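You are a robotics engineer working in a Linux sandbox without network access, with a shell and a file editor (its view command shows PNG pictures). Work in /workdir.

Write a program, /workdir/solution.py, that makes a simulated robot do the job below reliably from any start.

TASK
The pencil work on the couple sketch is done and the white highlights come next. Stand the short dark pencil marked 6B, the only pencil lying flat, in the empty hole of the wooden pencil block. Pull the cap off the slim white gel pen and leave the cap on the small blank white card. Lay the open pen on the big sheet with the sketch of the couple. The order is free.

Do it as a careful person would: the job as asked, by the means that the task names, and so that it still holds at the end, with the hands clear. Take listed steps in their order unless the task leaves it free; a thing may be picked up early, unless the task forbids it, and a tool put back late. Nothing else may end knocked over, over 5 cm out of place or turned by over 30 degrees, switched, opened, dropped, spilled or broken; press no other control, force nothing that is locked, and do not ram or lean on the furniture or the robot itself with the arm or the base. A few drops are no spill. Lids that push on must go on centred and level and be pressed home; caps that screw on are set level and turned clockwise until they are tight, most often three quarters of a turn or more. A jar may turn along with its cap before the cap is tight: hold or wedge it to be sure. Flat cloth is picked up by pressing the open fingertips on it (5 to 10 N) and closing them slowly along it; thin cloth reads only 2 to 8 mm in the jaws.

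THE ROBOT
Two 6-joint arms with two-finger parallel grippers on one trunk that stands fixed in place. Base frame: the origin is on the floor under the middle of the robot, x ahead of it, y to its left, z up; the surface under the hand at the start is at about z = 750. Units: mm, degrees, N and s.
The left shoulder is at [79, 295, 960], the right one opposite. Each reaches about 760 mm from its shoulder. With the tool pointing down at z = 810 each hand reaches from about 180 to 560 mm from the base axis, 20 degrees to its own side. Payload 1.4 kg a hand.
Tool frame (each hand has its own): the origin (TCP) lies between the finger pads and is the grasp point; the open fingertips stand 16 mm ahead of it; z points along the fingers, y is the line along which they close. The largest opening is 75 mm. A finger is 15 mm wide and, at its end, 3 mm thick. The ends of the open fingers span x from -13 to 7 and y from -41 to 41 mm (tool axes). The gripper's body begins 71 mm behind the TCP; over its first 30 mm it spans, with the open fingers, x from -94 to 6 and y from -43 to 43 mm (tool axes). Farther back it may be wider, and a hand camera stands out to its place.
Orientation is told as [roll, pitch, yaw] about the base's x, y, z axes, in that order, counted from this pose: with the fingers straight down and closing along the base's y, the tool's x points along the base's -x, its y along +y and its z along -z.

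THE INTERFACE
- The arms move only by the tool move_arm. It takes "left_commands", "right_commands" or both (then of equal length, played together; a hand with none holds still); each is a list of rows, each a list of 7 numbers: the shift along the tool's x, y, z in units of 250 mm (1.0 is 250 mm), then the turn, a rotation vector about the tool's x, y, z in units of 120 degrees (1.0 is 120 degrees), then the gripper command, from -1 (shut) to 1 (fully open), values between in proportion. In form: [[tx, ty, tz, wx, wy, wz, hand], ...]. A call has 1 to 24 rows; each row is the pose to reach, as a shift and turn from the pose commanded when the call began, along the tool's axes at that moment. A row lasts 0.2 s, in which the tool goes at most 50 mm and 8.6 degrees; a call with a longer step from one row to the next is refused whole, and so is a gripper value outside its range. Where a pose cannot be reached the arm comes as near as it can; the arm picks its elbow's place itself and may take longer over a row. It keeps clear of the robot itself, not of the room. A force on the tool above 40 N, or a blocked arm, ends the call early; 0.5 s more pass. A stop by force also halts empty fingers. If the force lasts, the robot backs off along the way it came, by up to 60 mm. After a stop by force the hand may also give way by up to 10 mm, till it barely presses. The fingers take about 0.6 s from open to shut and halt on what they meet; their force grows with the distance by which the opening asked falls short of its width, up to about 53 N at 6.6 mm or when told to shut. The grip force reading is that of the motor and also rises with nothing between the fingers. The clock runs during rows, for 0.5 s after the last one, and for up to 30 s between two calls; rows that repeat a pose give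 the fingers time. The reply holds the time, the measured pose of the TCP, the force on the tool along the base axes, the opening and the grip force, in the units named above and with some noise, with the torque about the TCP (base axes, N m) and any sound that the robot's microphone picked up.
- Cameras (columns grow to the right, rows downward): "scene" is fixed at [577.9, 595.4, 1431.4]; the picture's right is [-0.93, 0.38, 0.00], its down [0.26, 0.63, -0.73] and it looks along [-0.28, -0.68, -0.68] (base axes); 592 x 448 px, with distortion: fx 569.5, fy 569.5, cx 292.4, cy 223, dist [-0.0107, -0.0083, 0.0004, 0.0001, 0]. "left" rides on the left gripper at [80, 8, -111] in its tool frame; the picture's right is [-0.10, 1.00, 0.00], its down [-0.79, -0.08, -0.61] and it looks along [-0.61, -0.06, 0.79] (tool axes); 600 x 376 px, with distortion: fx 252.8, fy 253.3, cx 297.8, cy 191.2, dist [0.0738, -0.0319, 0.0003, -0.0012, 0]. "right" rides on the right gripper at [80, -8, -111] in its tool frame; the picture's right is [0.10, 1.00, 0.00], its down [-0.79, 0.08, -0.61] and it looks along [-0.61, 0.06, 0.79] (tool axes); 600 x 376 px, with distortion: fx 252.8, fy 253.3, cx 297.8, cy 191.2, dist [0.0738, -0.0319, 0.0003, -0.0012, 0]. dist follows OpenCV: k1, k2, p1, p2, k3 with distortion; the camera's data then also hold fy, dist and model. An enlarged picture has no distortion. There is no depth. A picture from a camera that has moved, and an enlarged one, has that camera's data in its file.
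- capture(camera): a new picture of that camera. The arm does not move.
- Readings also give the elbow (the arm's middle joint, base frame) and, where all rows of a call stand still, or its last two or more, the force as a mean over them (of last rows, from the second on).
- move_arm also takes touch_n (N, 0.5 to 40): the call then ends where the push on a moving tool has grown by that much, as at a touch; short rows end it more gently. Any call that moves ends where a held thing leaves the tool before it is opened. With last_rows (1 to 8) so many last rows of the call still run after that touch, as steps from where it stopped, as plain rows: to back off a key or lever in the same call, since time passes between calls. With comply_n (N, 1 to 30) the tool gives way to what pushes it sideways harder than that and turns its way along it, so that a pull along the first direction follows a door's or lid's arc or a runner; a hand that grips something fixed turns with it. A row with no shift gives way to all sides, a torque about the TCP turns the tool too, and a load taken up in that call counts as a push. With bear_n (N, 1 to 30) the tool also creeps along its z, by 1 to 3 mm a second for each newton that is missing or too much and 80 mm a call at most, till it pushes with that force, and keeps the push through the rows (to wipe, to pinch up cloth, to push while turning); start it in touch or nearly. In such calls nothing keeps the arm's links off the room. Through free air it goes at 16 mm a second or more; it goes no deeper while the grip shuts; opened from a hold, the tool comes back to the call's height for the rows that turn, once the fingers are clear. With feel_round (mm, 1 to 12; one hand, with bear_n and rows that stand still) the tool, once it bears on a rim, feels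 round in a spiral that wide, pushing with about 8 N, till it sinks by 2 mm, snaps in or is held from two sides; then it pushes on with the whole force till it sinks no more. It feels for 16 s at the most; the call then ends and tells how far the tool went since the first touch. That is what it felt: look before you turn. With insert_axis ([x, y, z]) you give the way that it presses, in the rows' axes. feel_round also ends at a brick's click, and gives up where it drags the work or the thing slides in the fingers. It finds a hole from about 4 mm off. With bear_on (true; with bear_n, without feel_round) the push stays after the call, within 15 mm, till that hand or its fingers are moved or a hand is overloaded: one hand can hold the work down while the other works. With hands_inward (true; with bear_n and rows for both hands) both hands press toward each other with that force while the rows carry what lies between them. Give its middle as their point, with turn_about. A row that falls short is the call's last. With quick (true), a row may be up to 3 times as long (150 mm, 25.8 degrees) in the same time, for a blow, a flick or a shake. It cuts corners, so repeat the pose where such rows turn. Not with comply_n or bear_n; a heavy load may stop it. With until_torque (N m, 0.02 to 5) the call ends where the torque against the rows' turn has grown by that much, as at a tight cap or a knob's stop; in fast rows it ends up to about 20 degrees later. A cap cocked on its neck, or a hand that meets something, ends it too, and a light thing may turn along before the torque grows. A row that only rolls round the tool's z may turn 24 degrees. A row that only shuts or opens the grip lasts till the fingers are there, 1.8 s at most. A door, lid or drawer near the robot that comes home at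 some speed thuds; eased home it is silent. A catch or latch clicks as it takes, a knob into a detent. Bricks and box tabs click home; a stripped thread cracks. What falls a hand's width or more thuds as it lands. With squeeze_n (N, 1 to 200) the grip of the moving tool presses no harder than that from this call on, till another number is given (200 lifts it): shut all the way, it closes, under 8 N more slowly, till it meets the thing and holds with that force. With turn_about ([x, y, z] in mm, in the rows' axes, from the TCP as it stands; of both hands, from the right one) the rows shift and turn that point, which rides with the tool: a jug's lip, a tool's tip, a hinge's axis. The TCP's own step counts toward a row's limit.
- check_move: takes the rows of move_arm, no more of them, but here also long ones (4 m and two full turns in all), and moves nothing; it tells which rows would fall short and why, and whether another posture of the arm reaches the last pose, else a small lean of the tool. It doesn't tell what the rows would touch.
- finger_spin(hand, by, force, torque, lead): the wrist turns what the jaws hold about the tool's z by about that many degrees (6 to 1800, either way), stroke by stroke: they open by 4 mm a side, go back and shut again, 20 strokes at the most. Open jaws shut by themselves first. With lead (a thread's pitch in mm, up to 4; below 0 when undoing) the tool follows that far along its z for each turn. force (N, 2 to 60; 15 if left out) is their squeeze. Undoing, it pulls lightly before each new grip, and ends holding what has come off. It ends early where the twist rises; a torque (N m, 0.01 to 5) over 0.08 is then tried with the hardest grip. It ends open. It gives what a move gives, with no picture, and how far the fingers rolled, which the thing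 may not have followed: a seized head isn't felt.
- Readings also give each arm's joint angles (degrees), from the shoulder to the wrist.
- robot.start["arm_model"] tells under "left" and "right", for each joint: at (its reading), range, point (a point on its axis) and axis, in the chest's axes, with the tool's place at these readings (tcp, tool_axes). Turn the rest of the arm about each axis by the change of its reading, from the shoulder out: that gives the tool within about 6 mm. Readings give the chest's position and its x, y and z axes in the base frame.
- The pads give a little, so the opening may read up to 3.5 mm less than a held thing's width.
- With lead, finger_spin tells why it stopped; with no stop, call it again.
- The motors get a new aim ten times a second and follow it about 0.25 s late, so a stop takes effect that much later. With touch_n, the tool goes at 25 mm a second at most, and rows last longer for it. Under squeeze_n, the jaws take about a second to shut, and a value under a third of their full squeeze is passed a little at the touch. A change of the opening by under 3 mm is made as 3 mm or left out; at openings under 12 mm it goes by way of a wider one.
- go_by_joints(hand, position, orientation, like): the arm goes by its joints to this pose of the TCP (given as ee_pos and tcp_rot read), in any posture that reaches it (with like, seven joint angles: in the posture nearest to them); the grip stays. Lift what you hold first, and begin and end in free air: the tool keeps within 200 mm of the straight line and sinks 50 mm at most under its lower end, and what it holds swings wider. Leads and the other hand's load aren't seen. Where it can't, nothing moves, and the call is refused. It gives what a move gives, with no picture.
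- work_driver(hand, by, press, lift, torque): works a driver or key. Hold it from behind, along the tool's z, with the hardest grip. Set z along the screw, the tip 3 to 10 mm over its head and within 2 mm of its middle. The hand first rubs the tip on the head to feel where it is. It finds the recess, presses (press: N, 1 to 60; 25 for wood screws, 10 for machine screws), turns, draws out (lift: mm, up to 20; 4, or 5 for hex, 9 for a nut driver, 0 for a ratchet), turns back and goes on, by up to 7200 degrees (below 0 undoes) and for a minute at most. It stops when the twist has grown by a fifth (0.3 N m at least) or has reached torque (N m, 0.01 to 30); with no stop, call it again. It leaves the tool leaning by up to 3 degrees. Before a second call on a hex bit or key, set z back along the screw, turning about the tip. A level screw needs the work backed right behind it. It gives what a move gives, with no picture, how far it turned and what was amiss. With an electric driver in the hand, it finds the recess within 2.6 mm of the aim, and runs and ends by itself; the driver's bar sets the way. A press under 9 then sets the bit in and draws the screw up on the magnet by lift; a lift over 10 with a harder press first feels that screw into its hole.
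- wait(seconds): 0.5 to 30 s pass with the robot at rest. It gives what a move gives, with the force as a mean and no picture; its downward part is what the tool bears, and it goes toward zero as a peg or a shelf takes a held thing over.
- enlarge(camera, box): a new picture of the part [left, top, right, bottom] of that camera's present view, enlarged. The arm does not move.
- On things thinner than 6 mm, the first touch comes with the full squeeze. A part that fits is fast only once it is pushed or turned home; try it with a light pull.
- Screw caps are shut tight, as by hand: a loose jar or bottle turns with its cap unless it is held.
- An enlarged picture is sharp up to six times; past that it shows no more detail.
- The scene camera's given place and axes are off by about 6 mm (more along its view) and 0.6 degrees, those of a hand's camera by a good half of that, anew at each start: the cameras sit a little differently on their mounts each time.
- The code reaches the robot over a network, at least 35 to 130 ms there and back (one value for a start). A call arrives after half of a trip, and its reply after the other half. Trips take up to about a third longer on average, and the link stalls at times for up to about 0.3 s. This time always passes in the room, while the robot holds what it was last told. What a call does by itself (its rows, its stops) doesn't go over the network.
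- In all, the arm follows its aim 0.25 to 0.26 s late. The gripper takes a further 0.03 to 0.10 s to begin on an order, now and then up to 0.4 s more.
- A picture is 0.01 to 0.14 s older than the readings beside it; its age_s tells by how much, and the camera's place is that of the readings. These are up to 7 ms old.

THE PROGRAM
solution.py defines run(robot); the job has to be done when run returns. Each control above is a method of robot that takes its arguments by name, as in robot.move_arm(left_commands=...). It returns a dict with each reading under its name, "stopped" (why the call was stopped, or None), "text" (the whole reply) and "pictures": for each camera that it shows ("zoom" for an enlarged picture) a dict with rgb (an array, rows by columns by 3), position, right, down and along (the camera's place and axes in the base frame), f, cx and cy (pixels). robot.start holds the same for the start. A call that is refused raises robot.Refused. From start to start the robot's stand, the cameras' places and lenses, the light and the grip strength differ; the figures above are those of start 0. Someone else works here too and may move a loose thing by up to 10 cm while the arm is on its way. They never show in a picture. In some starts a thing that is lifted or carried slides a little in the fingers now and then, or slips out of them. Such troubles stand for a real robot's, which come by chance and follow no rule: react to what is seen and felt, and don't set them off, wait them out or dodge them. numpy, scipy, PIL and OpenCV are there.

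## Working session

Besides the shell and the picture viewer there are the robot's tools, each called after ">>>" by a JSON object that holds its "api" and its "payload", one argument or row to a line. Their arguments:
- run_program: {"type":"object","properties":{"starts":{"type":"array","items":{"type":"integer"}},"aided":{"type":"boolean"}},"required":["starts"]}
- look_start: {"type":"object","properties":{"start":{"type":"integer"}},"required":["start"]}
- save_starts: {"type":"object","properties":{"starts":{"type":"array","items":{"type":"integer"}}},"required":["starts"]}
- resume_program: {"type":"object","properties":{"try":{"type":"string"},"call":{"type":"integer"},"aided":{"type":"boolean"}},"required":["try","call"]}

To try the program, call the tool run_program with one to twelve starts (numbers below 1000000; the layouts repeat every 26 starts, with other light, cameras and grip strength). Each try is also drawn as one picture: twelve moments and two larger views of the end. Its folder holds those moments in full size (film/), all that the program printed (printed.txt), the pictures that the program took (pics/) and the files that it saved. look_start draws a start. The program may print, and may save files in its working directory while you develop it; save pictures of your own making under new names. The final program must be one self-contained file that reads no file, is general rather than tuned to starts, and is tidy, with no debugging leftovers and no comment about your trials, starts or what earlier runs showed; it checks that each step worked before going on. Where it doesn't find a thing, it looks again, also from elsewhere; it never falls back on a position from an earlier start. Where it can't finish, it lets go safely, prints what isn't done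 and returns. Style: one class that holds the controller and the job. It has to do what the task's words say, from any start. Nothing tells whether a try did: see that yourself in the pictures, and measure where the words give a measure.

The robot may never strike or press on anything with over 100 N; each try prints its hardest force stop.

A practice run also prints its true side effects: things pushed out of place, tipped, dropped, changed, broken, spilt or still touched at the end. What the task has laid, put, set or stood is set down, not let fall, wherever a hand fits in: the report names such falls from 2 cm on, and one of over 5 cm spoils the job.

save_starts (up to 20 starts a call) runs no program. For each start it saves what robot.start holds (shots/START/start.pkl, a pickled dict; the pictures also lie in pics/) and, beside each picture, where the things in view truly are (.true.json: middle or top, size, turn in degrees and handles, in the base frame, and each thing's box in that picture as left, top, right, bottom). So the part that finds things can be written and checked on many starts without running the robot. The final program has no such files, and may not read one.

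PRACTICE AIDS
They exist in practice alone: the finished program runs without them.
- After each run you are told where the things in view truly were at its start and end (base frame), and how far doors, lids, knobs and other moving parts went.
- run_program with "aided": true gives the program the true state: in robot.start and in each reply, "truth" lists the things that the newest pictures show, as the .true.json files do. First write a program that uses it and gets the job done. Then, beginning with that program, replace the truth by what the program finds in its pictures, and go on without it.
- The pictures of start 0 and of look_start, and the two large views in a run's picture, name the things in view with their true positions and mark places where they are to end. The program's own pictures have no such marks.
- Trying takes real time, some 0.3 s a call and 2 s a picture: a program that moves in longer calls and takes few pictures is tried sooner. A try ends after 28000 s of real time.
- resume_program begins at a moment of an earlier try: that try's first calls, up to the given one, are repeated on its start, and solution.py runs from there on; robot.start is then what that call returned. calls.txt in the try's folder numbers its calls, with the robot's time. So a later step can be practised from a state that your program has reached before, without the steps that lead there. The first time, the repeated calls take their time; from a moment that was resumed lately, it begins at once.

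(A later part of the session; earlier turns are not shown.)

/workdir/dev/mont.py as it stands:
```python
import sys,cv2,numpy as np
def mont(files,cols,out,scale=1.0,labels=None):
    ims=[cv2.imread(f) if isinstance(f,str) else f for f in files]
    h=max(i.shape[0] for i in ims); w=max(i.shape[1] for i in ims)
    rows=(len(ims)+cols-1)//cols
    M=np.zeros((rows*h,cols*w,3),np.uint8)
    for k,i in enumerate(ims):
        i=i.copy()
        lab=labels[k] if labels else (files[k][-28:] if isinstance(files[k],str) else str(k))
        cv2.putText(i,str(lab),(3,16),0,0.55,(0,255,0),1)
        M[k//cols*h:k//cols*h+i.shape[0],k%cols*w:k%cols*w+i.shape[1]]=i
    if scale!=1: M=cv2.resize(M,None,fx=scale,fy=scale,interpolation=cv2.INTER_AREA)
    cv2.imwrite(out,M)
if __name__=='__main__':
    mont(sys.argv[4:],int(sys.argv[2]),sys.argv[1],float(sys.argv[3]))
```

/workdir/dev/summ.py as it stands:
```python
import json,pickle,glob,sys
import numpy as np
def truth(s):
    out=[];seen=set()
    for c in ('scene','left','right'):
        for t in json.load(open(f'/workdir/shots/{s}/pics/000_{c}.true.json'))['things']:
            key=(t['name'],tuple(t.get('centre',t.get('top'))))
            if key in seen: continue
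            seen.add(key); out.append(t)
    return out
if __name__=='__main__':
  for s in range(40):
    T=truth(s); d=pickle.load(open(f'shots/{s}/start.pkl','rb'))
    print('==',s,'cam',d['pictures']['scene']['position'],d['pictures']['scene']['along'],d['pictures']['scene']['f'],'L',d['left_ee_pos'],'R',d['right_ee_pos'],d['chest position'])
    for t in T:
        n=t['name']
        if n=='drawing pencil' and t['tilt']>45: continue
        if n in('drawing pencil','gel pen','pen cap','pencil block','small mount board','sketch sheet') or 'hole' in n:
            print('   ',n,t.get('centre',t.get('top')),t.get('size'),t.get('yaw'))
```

View /tmp/m.png

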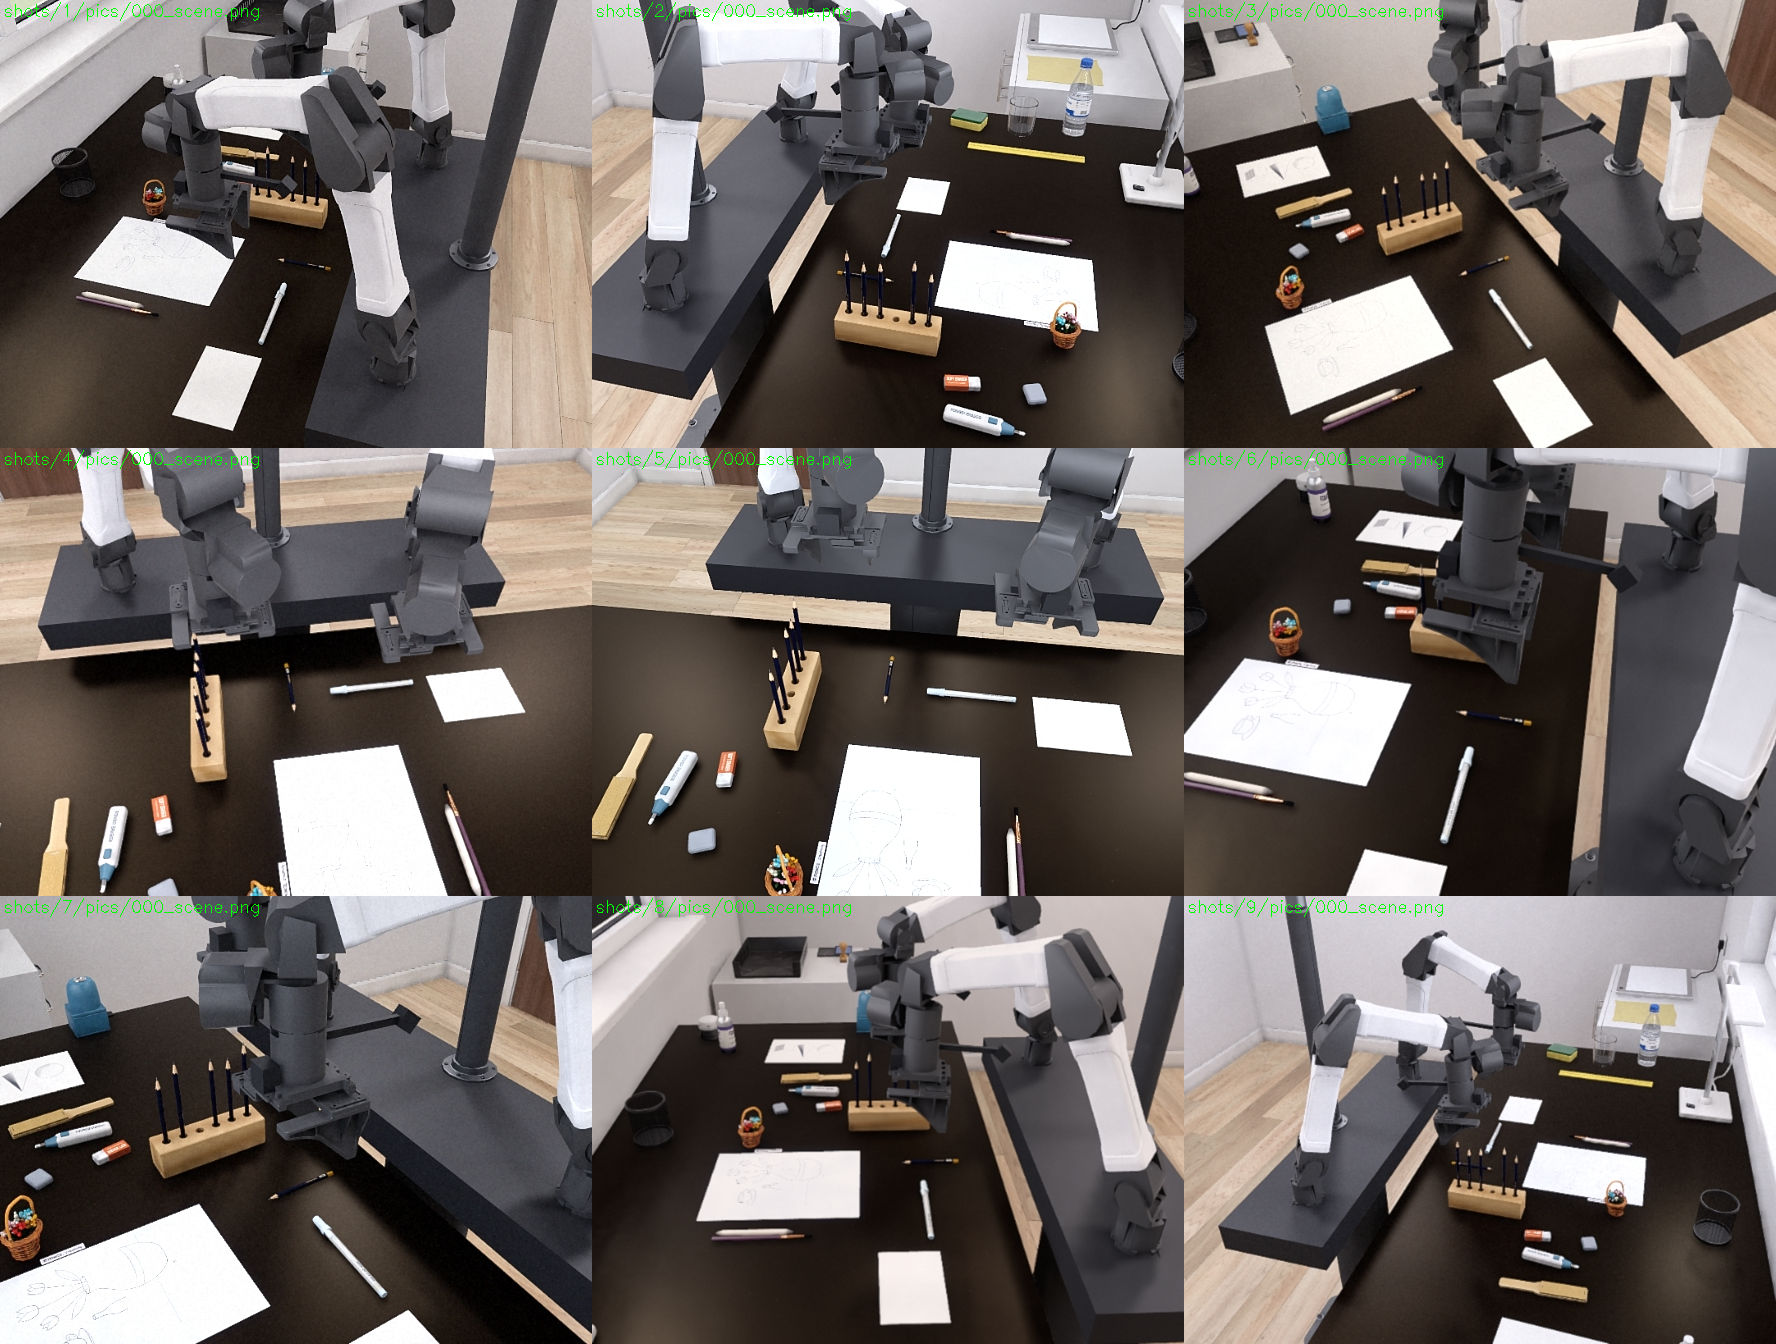

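```bash
cd /workdir; cat > /tmp/a.py <<'E'
import sys; sys.path.insert(0,'dev')
from summ import *
allt={}
for s in range(40):
    T=truth(s)
    b=[t for t in T if t['name']=='pencil block'][0]['centre']
    off=np.array(b)-[410,-100,775]
    for t in T:
        c=np.array(t.get('centre',t.get('top')))-off
        allt.setdefault((t['name'],tuple(c)),[t.get('size'),t.get('yaw'),t.get('tilt'),t.get('foot_top_z'),0])[-1]+=1
for k,v in sorted(allt.items()): print(k[0],[float(x) for x in k[1]],v)
E
python3 /tmp/a.py; python3 dev/mont.py /tmp/m.png 3 1 shots/{1,2,3}/pics/000_left.png shots/{1,2,3}/pics/000_right.png shots/{8,9,10}/pics/000_left.png
```

```text
battery eraser [583.0, -244.0, 759.0] [[107.0, 25.0, 18.0], -6.0, 0, [750.0, 768.0], 22]
battery eraser [584.0, -244.0, 759.0] [[107.0, 25.0, 18.0], -6.0, 0, [750.0, 768.0], 17]
blending brush [645.0, 265.0, 754.0] [[176.0, 8.0, 8.0], -179.0, 0, [749.0, 758.0], 19]
blending stump [661.0, 254.0, 755.0] [[135.0, 11.0, 11.0], 180.0, 0, [750.0, 761.0], 17]
block eraser [550.0, -175.0, 756.0] [[58.0, 23.0, 12.0], 10.0, 0, [750.0, 762.0], 40]
blue artificial flower bunch [697.0, -42.0, 784.0] [[18.0, 16.0, 51.0], -90.0, 0, [758.0, 809.0], 10]
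drawing pencil [330.0, 50.0, 753.0] [[116.0, 8.0, 7.0], 0.0, 0, [750.0, 757.0], 40]
drawing pencil [338.0, -94.0, 845.0] [[175.0, 8.0, 7.0], 97.0, 85, [758.0, 933.0], 1]
drawing pencil [340.0, -100.0, 845.0] [[175.0, 8.0, 7.0], 11.0, 90, [758.0, 933.0], 39]
drawing pencil [368.0, -100.0, 836.0] [[157.0, 8.0, 7.0], -7.0, 90, [758.0, 915.0], 40]
drawing pencil [396.0, -100.0, 839.0] [[163.0, 8.0, 7.0], -12.0, 90, [758.0, 921.0], 40]
drawing pencil [452.0, -100.0, 845.0] [[175.0, 8.0, 7.0], -1.0, 90, [758.0, 933.0], 40]
drawing pencil [480.0, -100.0, 836.0] [[157.0, 8.0, 7.0], -1.0, 90, [758.0, 915.0], 40]
eraser button [604.0, -247.0, 769.0] [None, None, None, None, 12]
eraser button [604.0, -246.0, 769.0] [None, None, None, None, 9]
eraser nib [645.0, -251.0, 759.0] [None, None, None, None, 1]
gel pen [350.0, 200.0, 755.0] [[10.0, 10.0, 150.0], -90.0, 89, [750.0, 761.0], 40]
hole 4 of the pencil block [424.0, -100.0, 758.0] [[10.0, 10.0], 0.0, None, None, 40]
kneaded eraser [665.0, -170.0, 756.0] [None, None, None, None, 11]
paper slip [672.0, -5.0, 750.0] [None, None, None, None, 1]
pen cap [350.0, 143.0, 757.0] [[13.0, 14.0, 45.0], -90.0, 89, [750.0, 764.0], 40]
pencil block [410.0, -100.0, 775.0] [[180.0, 50.0, 50.0], 0.0, 0, [750.0, 800.0], 40]
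sketch sheet [625.0, 108.0, 750.0] [None, None, None, None, 40]
small mount board [390.0, 380.0, 751.0] [[148.0, 105.0, 2.0], -90.0, 0, [750.0, 752.0], 39]
```

View /tmp/m.png

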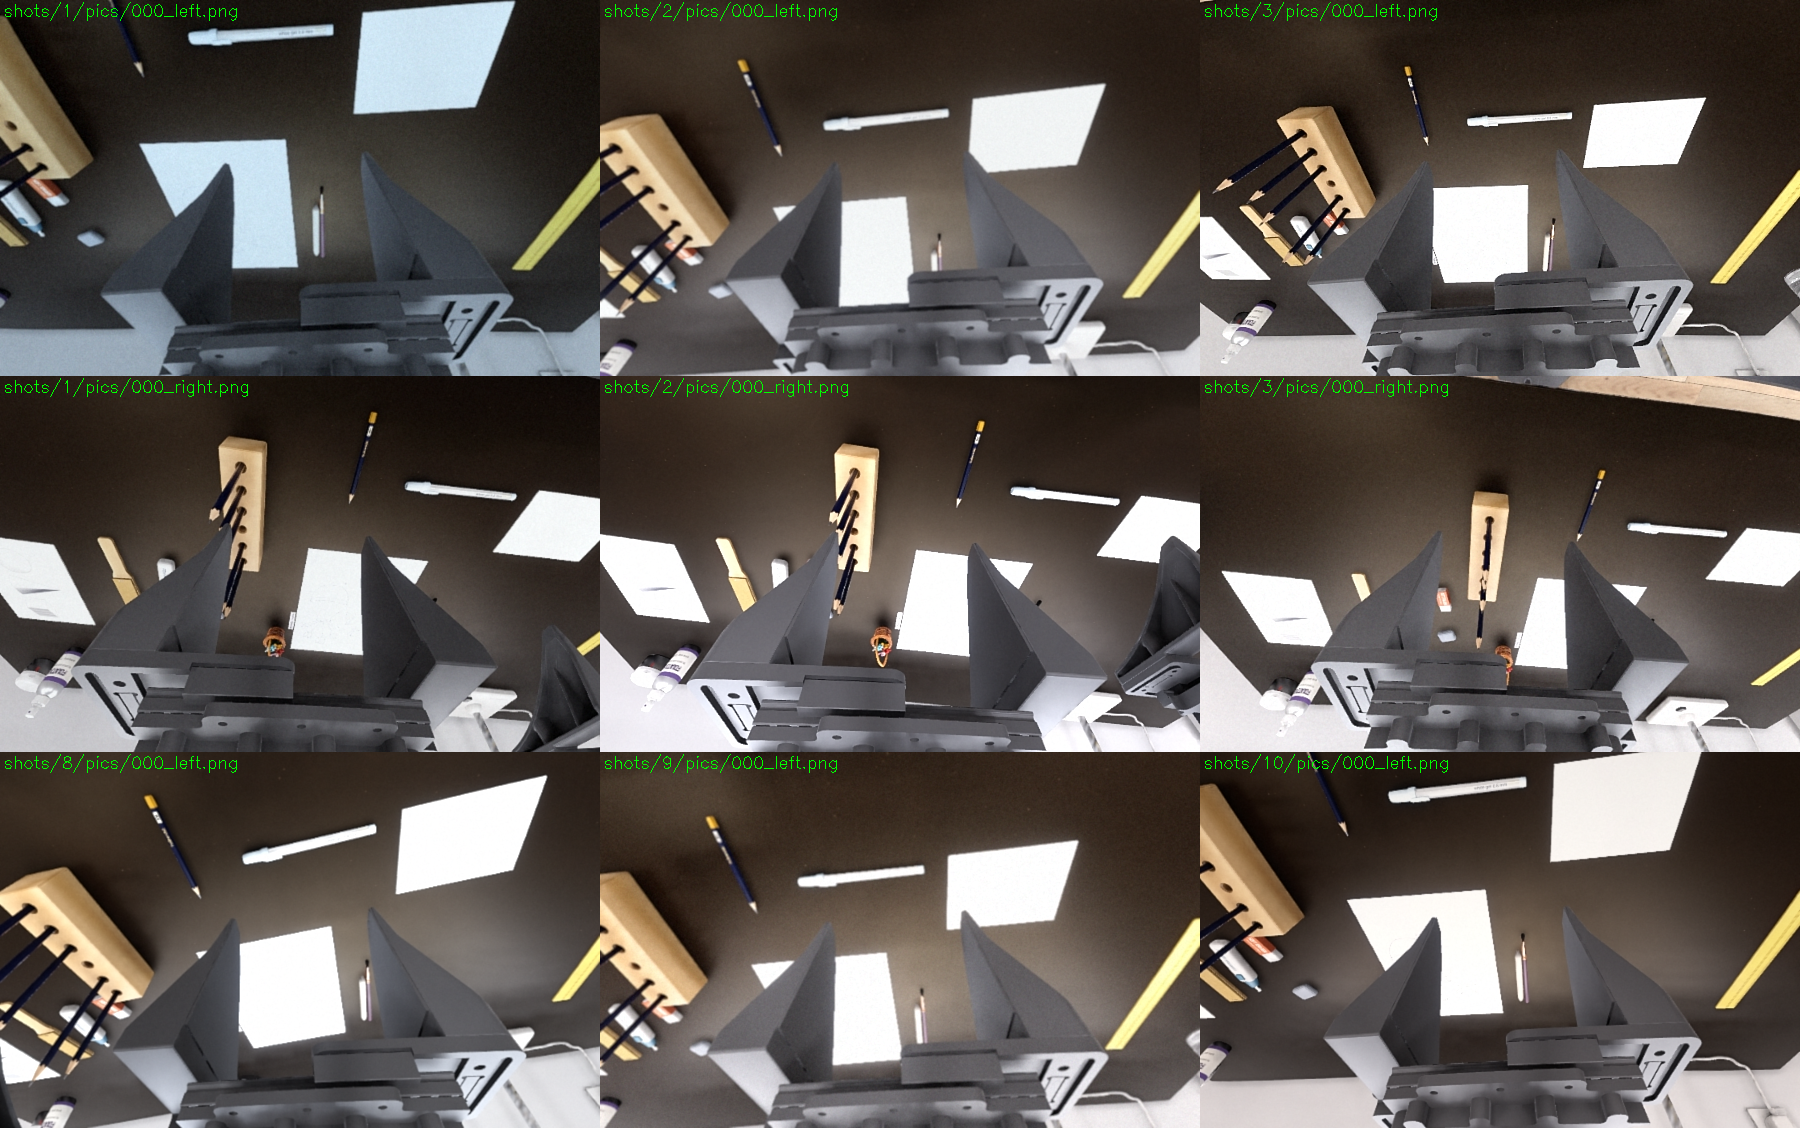

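```bash
cd /workdir; cat > dev/kin.py <<'E'
import numpy as np
from scipy.spatial.transform import Rotation as Rot
DOWN=np.diag([-1.,1.,-1.])
def rpy2R(rpy): return Rot.from_euler('xyz',rpy,degrees=True).as_matrix()@DOWN
def R2rpy(R): return Rot.from_matrix(R@DOWN).as_euler('xyz',degrees=True)
def rot(v): return Rot.from_rotvec(v).as_matrix()
def rv(R): return Rot.from_matrix(R).as_rotvec()
J=[0,1,3,4,5,6]
class Kin:
    def __init__(s,start,side):
        m=start['arm_model'][side]
        C=np.array(start['chest axes']).T; c=np.array(start['chest position'])
        s.at=np.radians(np.array(m['at'])[J]); s.lim=np.radians(np.array(m['range'])[J])
        s.pt=np.array(m['point'])[J]@C.T+c; s.ax=np.array(m['axis'])[J]@C.T
        s.ax/=np.linalg.norm(s.ax,axis=1)[:,None]
        s.p0=C@np.array(m['tcp'])+c; s.R0=Rot.from_matrix(C@np.array(m['tool_axes']).T).as_matrix()
    def fk(s,q):
        R=np.eye(3);t=np.zeros(3);P=[];A=[]
        Rs=Rot.from_rotvec(s.ax*(q-s.at)[:,None]).as_matrix()
        for i in range(6):
            P.append(R@s.pt[i]+t);A.append(R@s.ax[i])
            t=t+R@(s.pt[i]-Rs[i]@s.pt[i]);R=R@Rs[i]
        return R@s.p0+t,R@s.R0,np.array(P),np.array(A)
    def jac(s,q):
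        p,R,P,A=s.fk(q)
        return np.vstack([np.cross(A,p-P).T,A.T])
    def ik(s,p,R,q=None):
        q=s.at.copy() if q is None else q.copy()
        for it in range(60):
            pp,RR,P,A=s.fk(q)
            e=np.r_[p-pp,200*rv(R@RR.T)]
            if np.linalg.norm(e)<0.01: break
            Jm=np.vstack([np.cross(A,pp-P).T,200*A.T])
            dq=np.linalg.solve(Jm.T@Jm+25*np.eye(6),Jm.T@e)
            dq*=min(1,0.4/np.abs(dq).max())
            q=np.clip(q+dq,s.lim[:,0],s.lim[:,1])
        return q,np.linalg.norm(e)
def tool(yaw,pitch):
    return Rot.from_euler('yz',[-pitch,yaw],degrees=True).as_matrix()@DOWN
E
cat > /tmp/a.py <<'E'
import sys,pickle; sys.path.insert(0,'dev')
from kin import *
np.set_printoptions(precision=1,suppress=True,linewidth=150)
d=pickle.load(open('shots/0/start.pkl','rb'))
K={s:Kin(d,s) for s in('left','right')}
for s in K:
    p,R,P,A=K[s].fk(np.radians([0,0,90,0,90,0.])); print(p,R,P,A)
for n in (1,2,3):
    e=pickle.load(open(f'shots/{n}/start.pkl','rb'))
    for s in K:
        p,R,_,_=K[s].fk(np.radians(np.array(e[s+'_joint angles'])[J])); print(p-e[s+'_ee_pos'],R2rpy(R)-e[s+'_tcp_rot'])
def t(name,s,p,R):
    q,e=K[s].ik(np.array(p,float),R); print(name,s,p,np.degrees(q),round(e,1))
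for off in ([0,0,0],[-50,-50,0],[0,-100,0]):
    o=np.array(off)
    for s in K: t('pencil',s,o+[345,50,765],tool(0,-20))
    for yaw in (-60,-75,-90): t('hole %d'%yaw,'left',o+[424,-90,880],tool(yaw,70))
    for yaw in (60,75,90): t('hole %d'%yaw,'right',o+[424,-110,880],tool(yaw,70))
    t('pen','left',o+[350,240,765],tool(-90,35))
    t('cap','right',o+[350,140,765],tool(90,35))
    t('card','right',o+[390,360,765],tool(60,35))
    t('card','right',o+[370,335,765],tool(65,45))
    t('card','left',o+[390,380,765],tool(0,0))
    t('sheet','left',o+[580,108,765],tool(-20,35))
E
python3 /tmp/a.py
```

```text
[ 565.3  299.7 1240.3] [[ 0.  0.  1.]
 [-0.  1. -0.]
 [-1. -0.  0.]] [[  60.1  299.8  919.3]
 [  80.1  299.8  960.2]
 [  80.   299.8 1224.2]
 [ 325.   299.7 1284.2]
 [ 399.1  299.7 1323.8]
 [ 434.4  299.7 1284.2]] [[ 0.  0. -1.]
 [ 0.  1.  0.]
 [ 0.  1. -0.]
 [ 0.  1.  0.]
 [-0. -0.  1.]
 [-1.  0. -0.]]
[ 565.2 -300.3 1240.2] [[-0.  0.  1.]
 [-0.  1. -0.]
 [-1. -0. -0.]] [[  59.9 -300.2  919.3]
 [  80.  -300.2  960.2]
 [  79.9 -300.2 1224.2]
 [ 325.  -300.3 1284.2]
 [ 398.9 -300.3 1323.7]
 [ 434.3 -300.2 1284.2]] [[ 0.  0.  1.]
 [ 0.  1.  0.]
 [ 0.  1.  0.]
 [ 0.  1.  0.]
 [-0.  0. -1.]
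 [ 1. -0. -0.]]
[-0.2 -0.5  0.2] [-0.   0.1 -0. ]
[-0.2 -0.5  0.1] [ 0.   0.1 -0. ]
[-0.2 -0.4  0.2] [ 0.   0.1 -0. ]
[ 0.1 -0.2 -0. ] [-0.1  0.  -0. ]
[ 0.2 -0.2  0.1] [ 0.   0.1 -0. ]
[0.  0.1 0.2] [ 0.1 -0.   0.1]
pencil left [345  50 765] [33.1 61.4 68.1 67.4 79.2 31.5] 0.0
pencil right [345  50 765] [42.4 88.9 12.1 88.  76.7 40.7] 6.8
hole -60 left [424 -90 880] [ 42.3  30.6 119.7 -39.4  73.5  -6.2] 0.0
hole -75 left [424 -90 880] [ 37.7  32.8 114.2 -32.5  55.3 -14.6] 0.0
hole -90 left [424 -90 880] [ 34.3  36.8 104.4 -18.3  39.1 -26.6] 0.0
hole 60 right [ 424 -110  880] [ 13.   14.5 142.8 -39.2  46.6 -20.1] 0.0
hole 75 right [ 424 -110  880] [  9.3  18.4 132.  -19.   31.1 -37.1] 0.0
hole 90 right [ 424 -110  880] [  7.7  26.6 113.3  20.   21.4 -68.5] 0.0
pen left [350 240 765] [  0.1  25.5 130.   24.5  55.  -89.9] 0.0
cap right [350 140 765] [ 52.7  51.9  83.4  15.6  69.7 -32. ] 0.0
card right [390 360 765] [63.7 92.1  4.9 46.4 92.1  3. ] 97.9
card right [370 335 765] [63.8 82.6 28.  23.9 89.2 -0.8] 31.6
card left [390 380 765] [-12.1  39.2 103.7  37.   90.  -12.1] 0.0
sheet left [580 108 765] [20.3 54.3 79.7 11.  90.2  0.2] 0.0
pencil left [295   0 765] [42.  58.7 73.4 63.  76.8 40.2] 0.0
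pencil right [295   0 765] [42.  58.7 73.3 63.1 76.8 40.2] 0.0
hole -60 left [ 374 -140  880] [ 52.5  31.1 119.  -40.   83.   -2.6] 0.0
hole -75 left [ 374 -140  880] [ 47.5  32.6 115.5 -35.8  64.3 -10.1] 0.0
hole -90 left [ 374 -140  880] [ 43.5  35.7 107.9 -25.8  47.1 -19.8] 0.0
hole 60 right [ 374 -160  880] [  4.2   3.4 154.9 -35.3  39.  -26.7] 0.0
hole 75 right [ 374 -160  880] [  0.8   8.8 141.7  -7.3  25.3 -50.4] 0.0
hole 90 right [ 374 -160  880] [ -0.2  21.1 120.3  39.   20.  -90.5] 0.0
pen left [300 190 765] [ 11.8  17.3 143.8  10.6  55.9 -75.6] 0.0
cap right [300  90 765] [ 54.   39.7 107.3   3.5  70.3 -30.7] 0.0
card right [340 310 765] [65.9 81.9 24.9 37.8 93.3  4.8] 34.8
card right [320 285 765] [66.2 68.7 56.  10.3 90.8  0.8] 0.0
card left [340 330 765] [ -5.3  30.  120.4  29.6  90.   -5.3] 0.0
sheet left [530  58 765] [28.1 49.5 89.2  6.6 94.7  6.7] 0.0
pencil left [345 -50 765] [42.4 89.  11.7 88.  76.7 40.7] 10.7
pencil right [345 -50 765] [33.1 61.5 68.  67.5 79.2 31.5] 0.0
hole -60 left [ 424 -190  880] [ 51.4  42.6  97.9 -30.3  81.9  -3. ] 0.0
hole -75 left [ 424 -190  880] [ 47.2  44.5  93.6 -25.7  64.  -10.2] 0.0
hole -90 left [ 424 -190  880] [ 43.7  48.5  84.2 -15.   47.3 -19.7] 0.0
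hole 60 right [ 424 -210  880] [ -6.2  12.1 140.8 -20.8  30.7 -37.8] 0.0
hole 75 right [ 424 -210  880] [ -8.   20.4 122.6  18.6  21.1 -70.3] 0.0
hole 90 right [ 424 -210  880] [  -8.    36.1   97.7   67.1   21.5 -112.3] 0.0
pen left [350 140 765] [ 19.1  25.9 130.   11.2  57.2 -67.1] 0.0
cap right [350  40 765] [ 44.1  39.2 107.5   7.3  65.7 -40.2] 0.0
card right [390 260 765] [59.5 81.7 24.9 38.1 89.7 -0.5] 14.5
card right [370 235 765] [59.1 63.  67.6  4.5 85.8 -4.2] 0.0
card left [390 280 765] [  3.   37.9 106.2  35.9  90.    3. ] 0.0
sheet left [580   8 765] [30.3 64.6 59.  21.8 95.9  8.5] 0.0
```

```bash
cd /workdir; cat > dev/probe_base.py <<'E'
import pickle,time,os
np.set_printoptions(precision=1,suppress=True,linewidth=170)
class B:
    def __init__(s,robot):
        s.r=robot; s.last=robot.start; s.K={h:Kin(robot.start,h) for h in('left','right')}
        s.cmd={h:s.pose(h) for h in s.K}; s.log=[]
    def pose(s,h): return np.array(s.last[h+'_ee_pos']),rpy2R(s.last[h+'_tcp_rot'])
    def go(s,h,p,R,g=1,step=30,hold=0,tag='',**kw):
        p=np.array(p,float)
        p0,R0=s.cmd[h]
        w=rv(R0.T@R); n=int(max(1,np.ceil(np.linalg.norm(p-p0)/step),np.ceil(np.degrees(np.linalg.norm(w))/7)))
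        rows=[[*(R0.T@(p-p0)*k/n/250),*(np.degrees(w)*k/n/120),g] for k in range(1,n+1)]
        rows+=[rows[-1]]*hold
        t=time.time()
        s.last=s.r.move_arm(**{h+'_commands':[[float(x) for x in r] for r in rows]},**kw)
        s.cmd[h]=(p,R)
        pm,Rm=s.pose(h)
        print(tag,h,'t',s.last['t'],'cmd',p,'err',pm-p,np.degrees(rv(Rm@R.T)),'F',s.last[h+'_ft_force'],'op',s.last[h+'_opening'],s.last[h+'_finger_force'],s.last['stopped'],list(s.last['pictures']),round(time.time()-t,1))
        s.log.append(('go',tag,h,p,R,{k:v for k,v in s.last.items() if k!='pictures'}))
    def cap(s,c,box=None,tag=''):
        t=time.time()
        r=s.r.capture(camera=c) if box is None else s.r.enlarge(camera=c,box=[int(b) for b in box])
        s.log.append(('cap',tag,c,box,r,{k:v for k,v in s.last.items() if k!='pictures'}))
        return r
    def save(s): pickle.dump(s.log,open('log.pkl','wb'))
E
cat > /tmp/p.py <<'E'
def run(robot):
    b=B(robot); print(os.getcwd(),[a for a in dir(robot) if a[0]!='_'])
    b.go('left',*b.pose('left')); print(b.last['text']); print(list(b.last))
    b.go('right',[280,-300,1000],tool(0,0))
    r=b.cap('left'); print(r['text'],list(r),list(r['pictures']))
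    r=b.cap('left',[100,20,250,150]); print(r['text'],list(r),{k:(v if k!='rgb' else v.shape) for k,v in r['pictures']['zoom'].items()})
    r=b.cap('left',[0,0,600,376]); print({k:(v if k!='rgb' else v.shape) for k,v in r['pictures']['zoom'].items()})
    r=b.cap('left',[200,70,370,130]); print({k:(v if k!='rgb' else v.shape) for k,v in r['pictures']['zoom'].items()})
    b.cap('scene')
    for p,R in [([400,200,950],tool(0,-15)),([380,100,900],tool(0,-20)),([345,50,830],tool(0,-20)),([350,240,860],tool(-90,30)),([424,0,900],tool(-80,65)),([424,-40,870],tool(-80,70))]:
        b.go('left',p,R); b.cap('left')
        b.go('left',p,R,hold=3,tag='hold')
    p=np.array(p,float)
    for d in [[1,0,0]]*5+[[-1,0,0]]*8+[[0,0,1]]*6+[[0,0,-1]]*6:
        p=p+d; b.go('left',p,R,tag='small')
    b.go('left',p,R,g=-1,hold=3); b.cap('left'); b.cap('left',[200,100,400,225]); b.cap('scene'); b.cap('scene',[150,100,330,260])
    b.save()
E
cat dev/kin.py dev/probe_base.py /tmp/p.py > solution.py
```

```text
(no output)
```

>>> {"api": "run_program", "payload": {
  "starts": [0],
  "aided": true
}}

```text
start 0: the program ran to its end; ended at 45 s after 55 calls; force stops 0; side effects: none; picture: runs/003_start0/film.png
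truly, at the start (base frame, mm): drawing pencil middle [330.0, 50.0, 753.0], turned 0.0 degrees; hole 4 of the pencil block top [424.0, -100.0, 758.0], turned 0.0 degrees; gel pen middle [350.0, 200.0, 755.0], turned -90.0 degrees; sketch sheet middle [625.0, 108.0, 750.0], its own corners [[476.0, 212.0, 750.0], [477.0, 2.0, 750.0], [774.0, 3.0, 750.0], [773.0, 213.0, 750.0]], 100% lying open; drawing pencil middle [340.0, -100.0, 845.0], turned 11.0 degrees; drawing pencil middle [368.0, -100.0, 836.0], turned -7.0 degrees; pen cap middle [350.0, 143.0, 757.0], turned -90.0 degrees; drawing pencil middle [396.0, -100.0, 839.0], turned -12.0 degrees; drawing pencil middle [452.0, -100.0, 845.0], turned -1.0 degrees; small mount board middle [390.0, 380.0, 751.0], turned -90.0 degrees; pencil block middle [410.0, -100.0, 775.0], turned 0.0 degrees; drawing pencil middle [480.0, -100.0, 836.0], turned -1.0 degrees; blending brush middle [645.0, 265.0, 754.0], turned -179.0 degrees; blending stump middle [661.0, 254.0, 755.0], turned 180.0 degrees; block eraser middle [550.0, -175.0, 756.0], turned 10.0 degrees; battery eraser middle [583.0, -244.0, 759.0], turned -6.0 degrees
truly, at the end (base frame, mm): drawing pencil middle [330.0, 50.0, 753.0], turned 0.0 degrees; hole 4 of the pencil block top [424.0, -100.0, 758.0], turned 0.0 degrees; gel pen middle [350.0, 200.0, 755.0], turned -90.0 degrees; sketch sheet middle [625.0, 108.0, 750.0], its own corners [[476.0, 212.0, 750.0], [477.0, 2.0, 750.0], [774.0, 3.0, 750.0], [773.0, 213.0, 750.0]], 100% lying open; drawing pencil middle [396.0, -100.0, 839.0], turned -12.0 degrees; drawing pencil middle [368.0, -100.0, 836.0], turned -7.0 degrees; drawing pencil middle [452.0, -100.0, 845.0], turned -1.0 degrees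; drawing pencil middle [340.0, -100.0, 845.0], turned 11.0 degrees; drawing pencil middle [480.0, -100.0, 836.0], turned -1.0 degrees; pencil block middle [410.0, -100.0, 775.0], turned 0.0 degrees; pen cap middle [350.0, 143.0, 757.0], turned -90.0 degrees; block eraser middle [550.0, -175.0, 756.0], turned 10.0 degrees; battery eraser middle [583.0, -244.0, 759.0], turned -6.0 degrees; paper slip middle [672.0, -5.0, 750.0], its own corners [[700.0, 1.0, 750.0], [643.0, 0.0, 750.0], [643.0, -10.0, 750.0], [700.0, -10.0, 750.0]], 100% lying open; yellow artificial flower bunch middle [694.0, -30.0, 782.0], turned -90.0 degrees; blue artificial flower bunch middle [697.0, -42.0, 784.0], turned -90.0 degrees
truly, parts that move: eraser button slides from 0 (shut) to 2 (open) mm: -0 at the start, -0 to -0 on the way, -0 at the end
2.3, 1.0, 1.0] op 74.9 0.1 None [] 0.5
small left t 28.8 cmd [427. -40. 870.] err [-12.5   5.2   4.3] [-0.3 -3.8 -0.2] F [-1.3, 0.7, 0.5] op 74.9 0.1 None [] 0.5
small left t 29.6 cmd [426. -40. 870.] err [-11.6   5.2   4.2] [-0.3 -3.8 -0.2] F [0.7, -0.2, 1.9] op 74.9 0.0 None [] 0.5
small left t 30.4 cmd [425. -40. 870.] err [-10.8   5.3   3.9] [-0.3 -3.8 -0.1] F [0.3, -0.8, 1.7] op 74.9 0.0 None [] 0.5
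small left t 31.2 cmd [424. -40. 870.] err [-10.1   5.1   3.9] [-0.3 -3.7 -0.1] F [1.4, -0.6, -0.3] op 74.9 0.1 None [] 0.5
small left t 32.0 cmd [423. -40. 870.] err [-10.7   5.5   2.2] [-0.1 -3.6 -0.1] F [1.1, -0.7, 1.7] op 74.9 0.1 None [] 0.5
small left t 32.8 cmd [422. -40. 870.] err [-10.5   6.    1.4] [-0.1 -3.5 -0.2] F [3.3, -0.2, 0.2] op 74.9 0.1 None [] 0.7
small left t 33.6 cmd [421. -40. 870.] err [-11.4   7.1  -0.4] [ 0.  -3.3 -0.2] F [3.0, -1.5, -1.0] op 74.9 0.0 None [] 0.5
small left t 34.4 cmd [421. -40. 871.] err [-11.5   7.1  -1.5] [ 0.1 -3.2 -0.3] F [3.3, 0.7, -1.1] op 74.9 0.1 None [] 0.5
small left t 35.3 cmd [421. -40. 872.] err [-12.    6.3  -2.6] [ 0.1 -3.2 -0.3] F [2.4, -0.1, -0.9] op 74.9 0.0 None [] 0.6
small left t 36.1 cmd [421. -40. 873.] err [-12.    6.3  -3.4] [ 0.1 -3.2 -0.2] F [1.6, -1.2, -2.3] op 74.9 0.0 None [] 0.5
small left t 36.9 cmd [421. -40. 874.] err [-11.9   6.3  -3.8] [ 0.  -3.3 -0.2] F [3.0, -1.1, -2.5] op 74.9 0.0 None [] 0.5
small left t 37.6 cmd [421. -40. 875.] err [-11.7   6.3  -3. ] [-0.1 -3.5 -0.2] F [2.9, -1.9, -1.6] op 74.9 0.0 None [] 0.5
small left t 38.4 cmd [421. -40. 876.] err [-11.9   6.3  -3.5] [-0.1 -3.5 -0.2] F [2.3, -0.9, -2.6] op 74.9 0.0 None [] 0.7
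small left t 39.2 cmd [421. -40. 875.] err [-11.8   6.3  -2.6] [-0.1 -3.5 -0.2] F [1.0, 0.1, -0.8] op 74.9 0.1 None [] 0.5
small left t 40.0 cmd [421. -40. 874.] err [-11.9   6.3  -1.6] [-0.1 -3.5 -0.2] F [0.9, 0.2, -0.8] op 74.9 0.0 None [] 0.5
small left t 40.8 cmd [421. -40. 873.] err [-11.9   6.2  -0.5] [-0.1 -3.5 -0.2] F [0.9, 0.1, -0.2] op 74.9 0.2 None [] 0.5
small left t 41.6 cmd [421. -40. 872.] err [-11.9   6.2   0.4] [-0.1 -3.5 -0.2] F [0.0, -0.4, -0.6] op 74.9 0.1 None [] 0.5
small left t 42.4 cmd [421. -40. 871.] err [-11.9   6.1   1.5] [-0.1 -3.5 -0.2] F [0.2, 0.3, 0.5] op 74.9 0.0 None [] 0.5
small left t 43.1 cmd [421. -40. 870.] err [-11.9   5.7   2.8] [-0.2 -3.6 -0.2] F [0.9, 1.4, 1.5] op 74.9 0.0 None [] 0.5
 left t 44.9 cmd [421. -40. 870.] err [-11.7   5.9   2.7] [-0.1 -3.6 -0.2] F [-0.7, 1.2, 1.1] op 0.0 41.0 None [] 1.3
```

```bash
cd /workdir; ls runs runs/003_start0 runs/003_start0/pics; head -c 9000 runs/003_start0/printed.txt | cut -c1-420; head -5 runs/003_start0/calls.txt | cut -c1-300
```

```text
runs:
003_start0

runs/003_start0:
calls.txt
film
film.png
log.pkl
pics
printed.txt
solution.py

runs/003_start0/pics:
000_left.json
000_left.png
000_right.json
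000_right.png
000_scene.json
000_scene.png
003_left.json
003_left.png
004_zoom.json
004_zoom.png
005_zoom.json
005_zoom.png
006_zoom.json
006_zoom.png
007_scene.json
007_scene.png
009_left.json
009_left.png
012_left.json
012_left.png
016_left.json
016_left.png
020_left.json
020_left.png
023_left.json
023_left.png
027_left.json
027_left.png
059_left.json
059_left.png
060_zoom.json
060_zoom.png
061_scene.json
061_scene.png
062_zoom.json
062_zoom.png
/workdir/runs/003_start0 ['Refused', 'start']
 left t 0.8 cmd [323.5 224.1 948.4] err [0.  0.2 0. ] [ 0.1  0.  -0. ] F [0.2, 0.1, -1.2] op 74.9 0.0 None [] 0.6
t: 0.8
left_ee_pos: [323.5, 224.3, 948.4]
left_tcp_rot: [0.7, 0.7, 0.0]
left_ft_force: [0.2, 0.1, -1.2]
left_mean force: [0.1, -0.32, -0.18]
left_wrist_torque: [0.02, -0.01, 0.05]
left_opening: 74.9
left_finger_force: 0.0
left_joint angles: [14.0, 10.9, 0.0, 99.9, 70.0, 90.5, 14.1]
left_elbow: [128.0, 282.8, 1218.9]
right_ee_pos: [266.5, -62.8, 1009.5]
right_tcp_rot: [0.0, -0.5, 0.1]
right_ft_force: [0.3, 0.8, 0.5]
right_mean force: [0.44, 0.19, -0.13]
right_wrist_torque: [0.03, 0.0, 0.03]
right_opening: 74.9
right_finger_force: 0.0
right_joint angles: [43.6, 16.3, 0.0, 79.1, 84.2, 90.3, 43.5]
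right_elbow: [128.0, -235.0, 1212.9]
left joints allow a turn about the tool's z of: [140.0, -110.0]
chest position: [0.0, -0.2, 960.2]
chest axes: [[1.0, 0.0, 0.0], [0.0, 1.0, 0.0], [0.0, 0.0, 1.0]]
['stopped', 'text', 't', 'left_ee_pos', 'left_tcp_rot', 'left_ft_force', 'left_mean force', 'left_wrist_torque', 'left_opening', 'left_finger_force', 'left_joint angles', 'left_elbow', 'right_ee_pos', 'right_tcp_rot', 'right_ft_force', 'right_mean force', 'right_wrist_torque', 'right_opening', 'right_finger_force', 'right_joint angles', 'right_elbow', "left joints allow a turn about the tool's z of", 'chest position'
 right t 3.0 cmd [ 280. -300. 1000.] err [ 0.2 -0.4 -0.1] [-0.5  0.1 -0.1] F [-1.0, 0.1, -0.1] op 74.9 0.0 None [] 1.4
taken ['stopped', 'text', 'taken', 'truth', 'pictures'] ['left']
2.98 times; it has an f, cx and cy of its own ['stopped', 'text', '2.98 times; it has an f, cx and cy of its own', 'truth', 'pictures'] {'position': array([ 243.5,  231.3, 1059.6]), 'right': array([0.1, 1. , 0. ]), 'down': array([ 0.8, -0.1,  0.6]), 'along': array([ 0.6, -0.1, -0.8]), 'f': 752.6, 'cx': 653.2, 'cy': 495.0, 'age_s': 0.023, 'rgb': (377, 600, 3)}
{'position': array([ 243.5,  231.3, 1059.6]), 'right': array([0.1, 1. , 0. ]), 'down': array([ 0.8, -0.1,  0.6]), 'along': array([ 0.6, -0.1, -0.8]), 'f': 259.2, 'cx': 295.8, 'cy': 191.9, 'age_s': 0.012, 'rgb': (377, 600, 3)}
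{'position': array([ 243.5,  231.3, 1059.6]), 'right': array([0.1, 1. , 0. ]), 'down': array([ 0.8, -0.1,  0.6]), 'along': array([ 0.6, -0.1, -0.8]), 'f': 903.0, 'cx': 344.2, 'cy': 508.8, 'age_s': 0.035, 'rgb': (377, 600, 3)}
 left t 4.6 cmd [400. 200. 950.] err [-20.5   6.6   0.5] [ 0.4 -3.4  0. ] F [-9.0, 2.2, -2.5] op 74.9 0.0 None [] 0.8
hold left t 6.1 cmd [400. 200. 950.] err [-20.4   6.6   0.6] [ 0.4 -3.5  0. ] F [-5.4, 0.5, -2.2] op 74.9 0.1 None [] 0.9
 left t 7.5 cmd [380. 100. 900.] err [-15.9   8.7   3.2] [ 0.5 -3.3 -0.1] F [-5.4, 2.4, -1.5] op 74.9 0.0 None [] 0.9
hold left t 9.0 cmd [380. 100. 900.] err [-15.9   8.6   3.3] [ 0.5 -3.4 -0.2] F [-5.2, 2.5, -0.1] op 74.9 0.1 None [] 0.9
 left t 10.4 cmd [345.  50. 830.] err [-7.   6.4  2.1] [-0.  -4.2 -0.1] F [-5.5, 4.6, 1.0] op 74.9 0.2 None [] 1.1
hold left t 11.9 cmd [345.  50. 830.] err [-7.5  6.6  1. ] [ 0.1 -4.  -0.1] F [-1.9, 2.1, 1.1] op 74.9 0.1 None [] 1.0
 left t 15.5 cmd [350. 240. 860.] err [-10.6   6.5  -4.8] [ 0.8 -3.1  0.3] F [2.4, -0.9, -1.6] op 74.9 0.1 None [] 2.4
hold left t 17.0 cmd [350. 240. 860.] err [-10.7   6.6  -4.9] [ 0.8 -3.1  0.2] F [2.4, -0.4, -0.7] op 74.9 0.0 None [] 0.8
 left t 19.4 cmd [424.   0. 900.] err [-15.9   9.8  -0.1] [ 0.5 -3.1  0. ] F [-5.6, 2.4, 1.4] op 74.9 0.2 None [] 1.6
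hold left t 20.9 cmd [424.   0. 900.] err [-16.1   9.5   0.1] [ 0.5 -3.1  0. ] F [-2.9, 0.8, 0.4] op 74.9 0.0 None [] 0.9
 left t 21.9 cmd [424. -40. 870.] err [-12.2   6.8   6.5] [-0.3 -3.8 -0.2] F [-0.9, 1.9, 2.2] op 74.9 0.1 None [] 0.8
hold left t 23.3 cmd [424. -40. 870.] err [-12.5   6.5   6.4] [-0.3 -3.8 -0.2] F [0.5, 0.5, 1.9] op 74.9 0.0 None [] 0.8
small left t 24.1 cmd [425. -40. 870.] err [-13.6   7.    3.5] [-0.2 -3.5 -0.2] F [-1.6, 1.9, 1.8] op 74.9 0.0 None [] 0.5
small left t 24.9 cmd [426. -40. 870.] err [-14.9   7.1   2.2] [-0.1 -3.4 -0.2] F [-3.9, 3.0, 0.1] op 74.9 0.1 None [] 0.5
small left t 25.7 cmd [427. -40. 870.] err [-14.8   7.2   2.9] [-0.1 -3.5 -0.1] F [-2.3, 2.1, 2.3] op 74.9 0.1 None [] 0.5
small left t 26.5 cmd [428. -40. 870.] err [-14.9   6.9   2.2] [-0.1 -3.5 -0.1] F [-3.4, 1.0, 1.1] op 74.9 0.1 None [] 0.5
small left t 27.3 cmd [429. -40. 870.] err [-14.1   5.6   4.1] [-0.3 -3.8 -0. ] F [-2.6, 2.7, 0.9] op 74.9 0.1 None [] 0.7
small left t 28.1 cmd [428. -40. 870.] err [-13.1   5.6   4.2] [-0.3 -3.8 -0.1] F [-2.3, 1.0, 1.0] op 74.9 0.1 None [] 0.5
small left t 28.8 cmd [427. -40. 870.] err [-12.5   5.2   4.3] [-0.3 -3.8 -0.2] F [-1.3, 0.7, 0.5] op 74.9 0.1 None [] 0.5
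small left t 29.6 cmd [426. -40. 870.] err [-11.6   5.2   4.2] [-0.3 -3.8 -0.2] F [0.7, -0.2, 1.9] op 74.9 0.0 None [] 0.5
small left t 30.4 cmd [425. -40. 870.] err [-10.8   5.3   3.9] [-0.3 -3.8 -0.1] F [0.3, -0.8, 1.7] op 74.9 0.0 None [] 0.5
small left t 31.2 cmd [424. -40. 870.] err [-10.1   5.1   3.9] [-0.3 -3.7 -0.1] F [1.4, -0.6, -0.3] op 74.9 0.1 None [] 0.5
small left t 32.0 cmd [423. -40. 870.] err [-10.7   5.5   2.2] [-0.1 -3.6 -0.1] F [1.1, -0.7, 1.7] op 74.9 0.1 None [] 0.5
small left t 32.8 cmd [422. -40. 870.] err [-10.5   6.    1.4] [-0.1 -3.5 -0.2] F [3.3, -0.2, 0.2] op 74.9 0.1 None [] 0.7
small left t 33.6 cmd [421. -40. 870.] err [-11.4   7.1  -0.4] [ 0.  -3.3 -0.2] F [3.0, -1.5, -1.0] op 74.9 0.0 None [] 0.5
small left t 34.4 cmd [421. -40. 871.] err [-11.5   7.1  -1.5] [ 0.1 -3.2 -0.3] F [3.3, 0.7, -1.1] op 74.9 0.1 None [] 0.5
small left t 35.3 cmd [421. -40. 872.] err [-12.    6.3  -2.6] [ 0.1 -3.2 -0.3] F [2.4, -0.1, -0.9] op 74.9 0.0 None [] 0.6
small left t 36.1 cmd [421. -40. 873.] err [-12.    6.3  -3.4] [ 0.1 -3.2 -0.2] F [1.6, -1.2, -2.3] op 74.9 0.0 None [] 0.5
small left t 36.9 cmd [421. -40. 874.] err [-11.9   6.3  -3.8] [ 0.  -3.3 -0.2] F [3.0, -1.1, -2.5] op 74.9 0.0 None [] 0.5
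small left t 37.6 cmd [421. -40. 875.] err [-11.7   6.3  -3. ] [-0.1 -3.5 -0.2] F [2.9, -1.9, -1.6] op 74.9 0.0 None [] 0.5
small left t 38.4 cmd [421. -40. 876.] err [-11.9   6.3  -3.5] [-0.1 -3.5 -0.2] F [2.3, -0.9, -2.6] op 74.9 0.0 None [] 0.7
small left t 39.2 cmd [421. -40. 875.] err [-11.8   6.3  -2.6] [-0.1 -3.5 -0.2] F [1.0, 0.1, -0.8] op 74.9 0.1 None [] 0.5
small left t 40.0 cmd [421. -40. 874.] err [-11.9   6.3  -1.6] [-0.1 -3.5 -0.2] F [0.9, 0.2, -0.8] op 74.9 0.0 None [] 0.5
small left t 40.8 cmd [421. -40. 873.] err [-11.9   6.2  -0.5] [-0.1 -3.5 -0.2] F [0.9, 0.1, -0.2] op 74.9 0.2 None [] 0.5
small left t 41.6 cmd [421. -40. 872.] err [-11.9   6.2   0.4] [-0.1 -3.5 -0.2] F [0.0, -0.4, -0.6] op 74.9 0.1 None [] 0.5
small left t 42.4 cmd [421. -40. 871.] err [-11.9   6.1   1.5] [-0.1 -3.5 -0.2] F [0.2, 0.3, 0.5] op 74.9 0.0 None [] 0.5
small left t 43.1 cmd [421. -40. 870.] err [-11.9   5.7   2.8] [-0.2 -3.6 -0.2] F [0.9, 1.4, 1.5] op 74.9 0.0 None [] 0.5
 left t 44.9 cmd [421. -40. 870.] err [-11.7   5.9   2.7] [-0.1 -3.6 -0.2] F [-0.7, 1.2, 1.1] op 0.0 41.0 None [] 1.3
1 0.8 s move_arm
2 3.0 s move_arm
3 3.1 s capture
4 3.1 s enlarge
5 3.2 s enlarge
```

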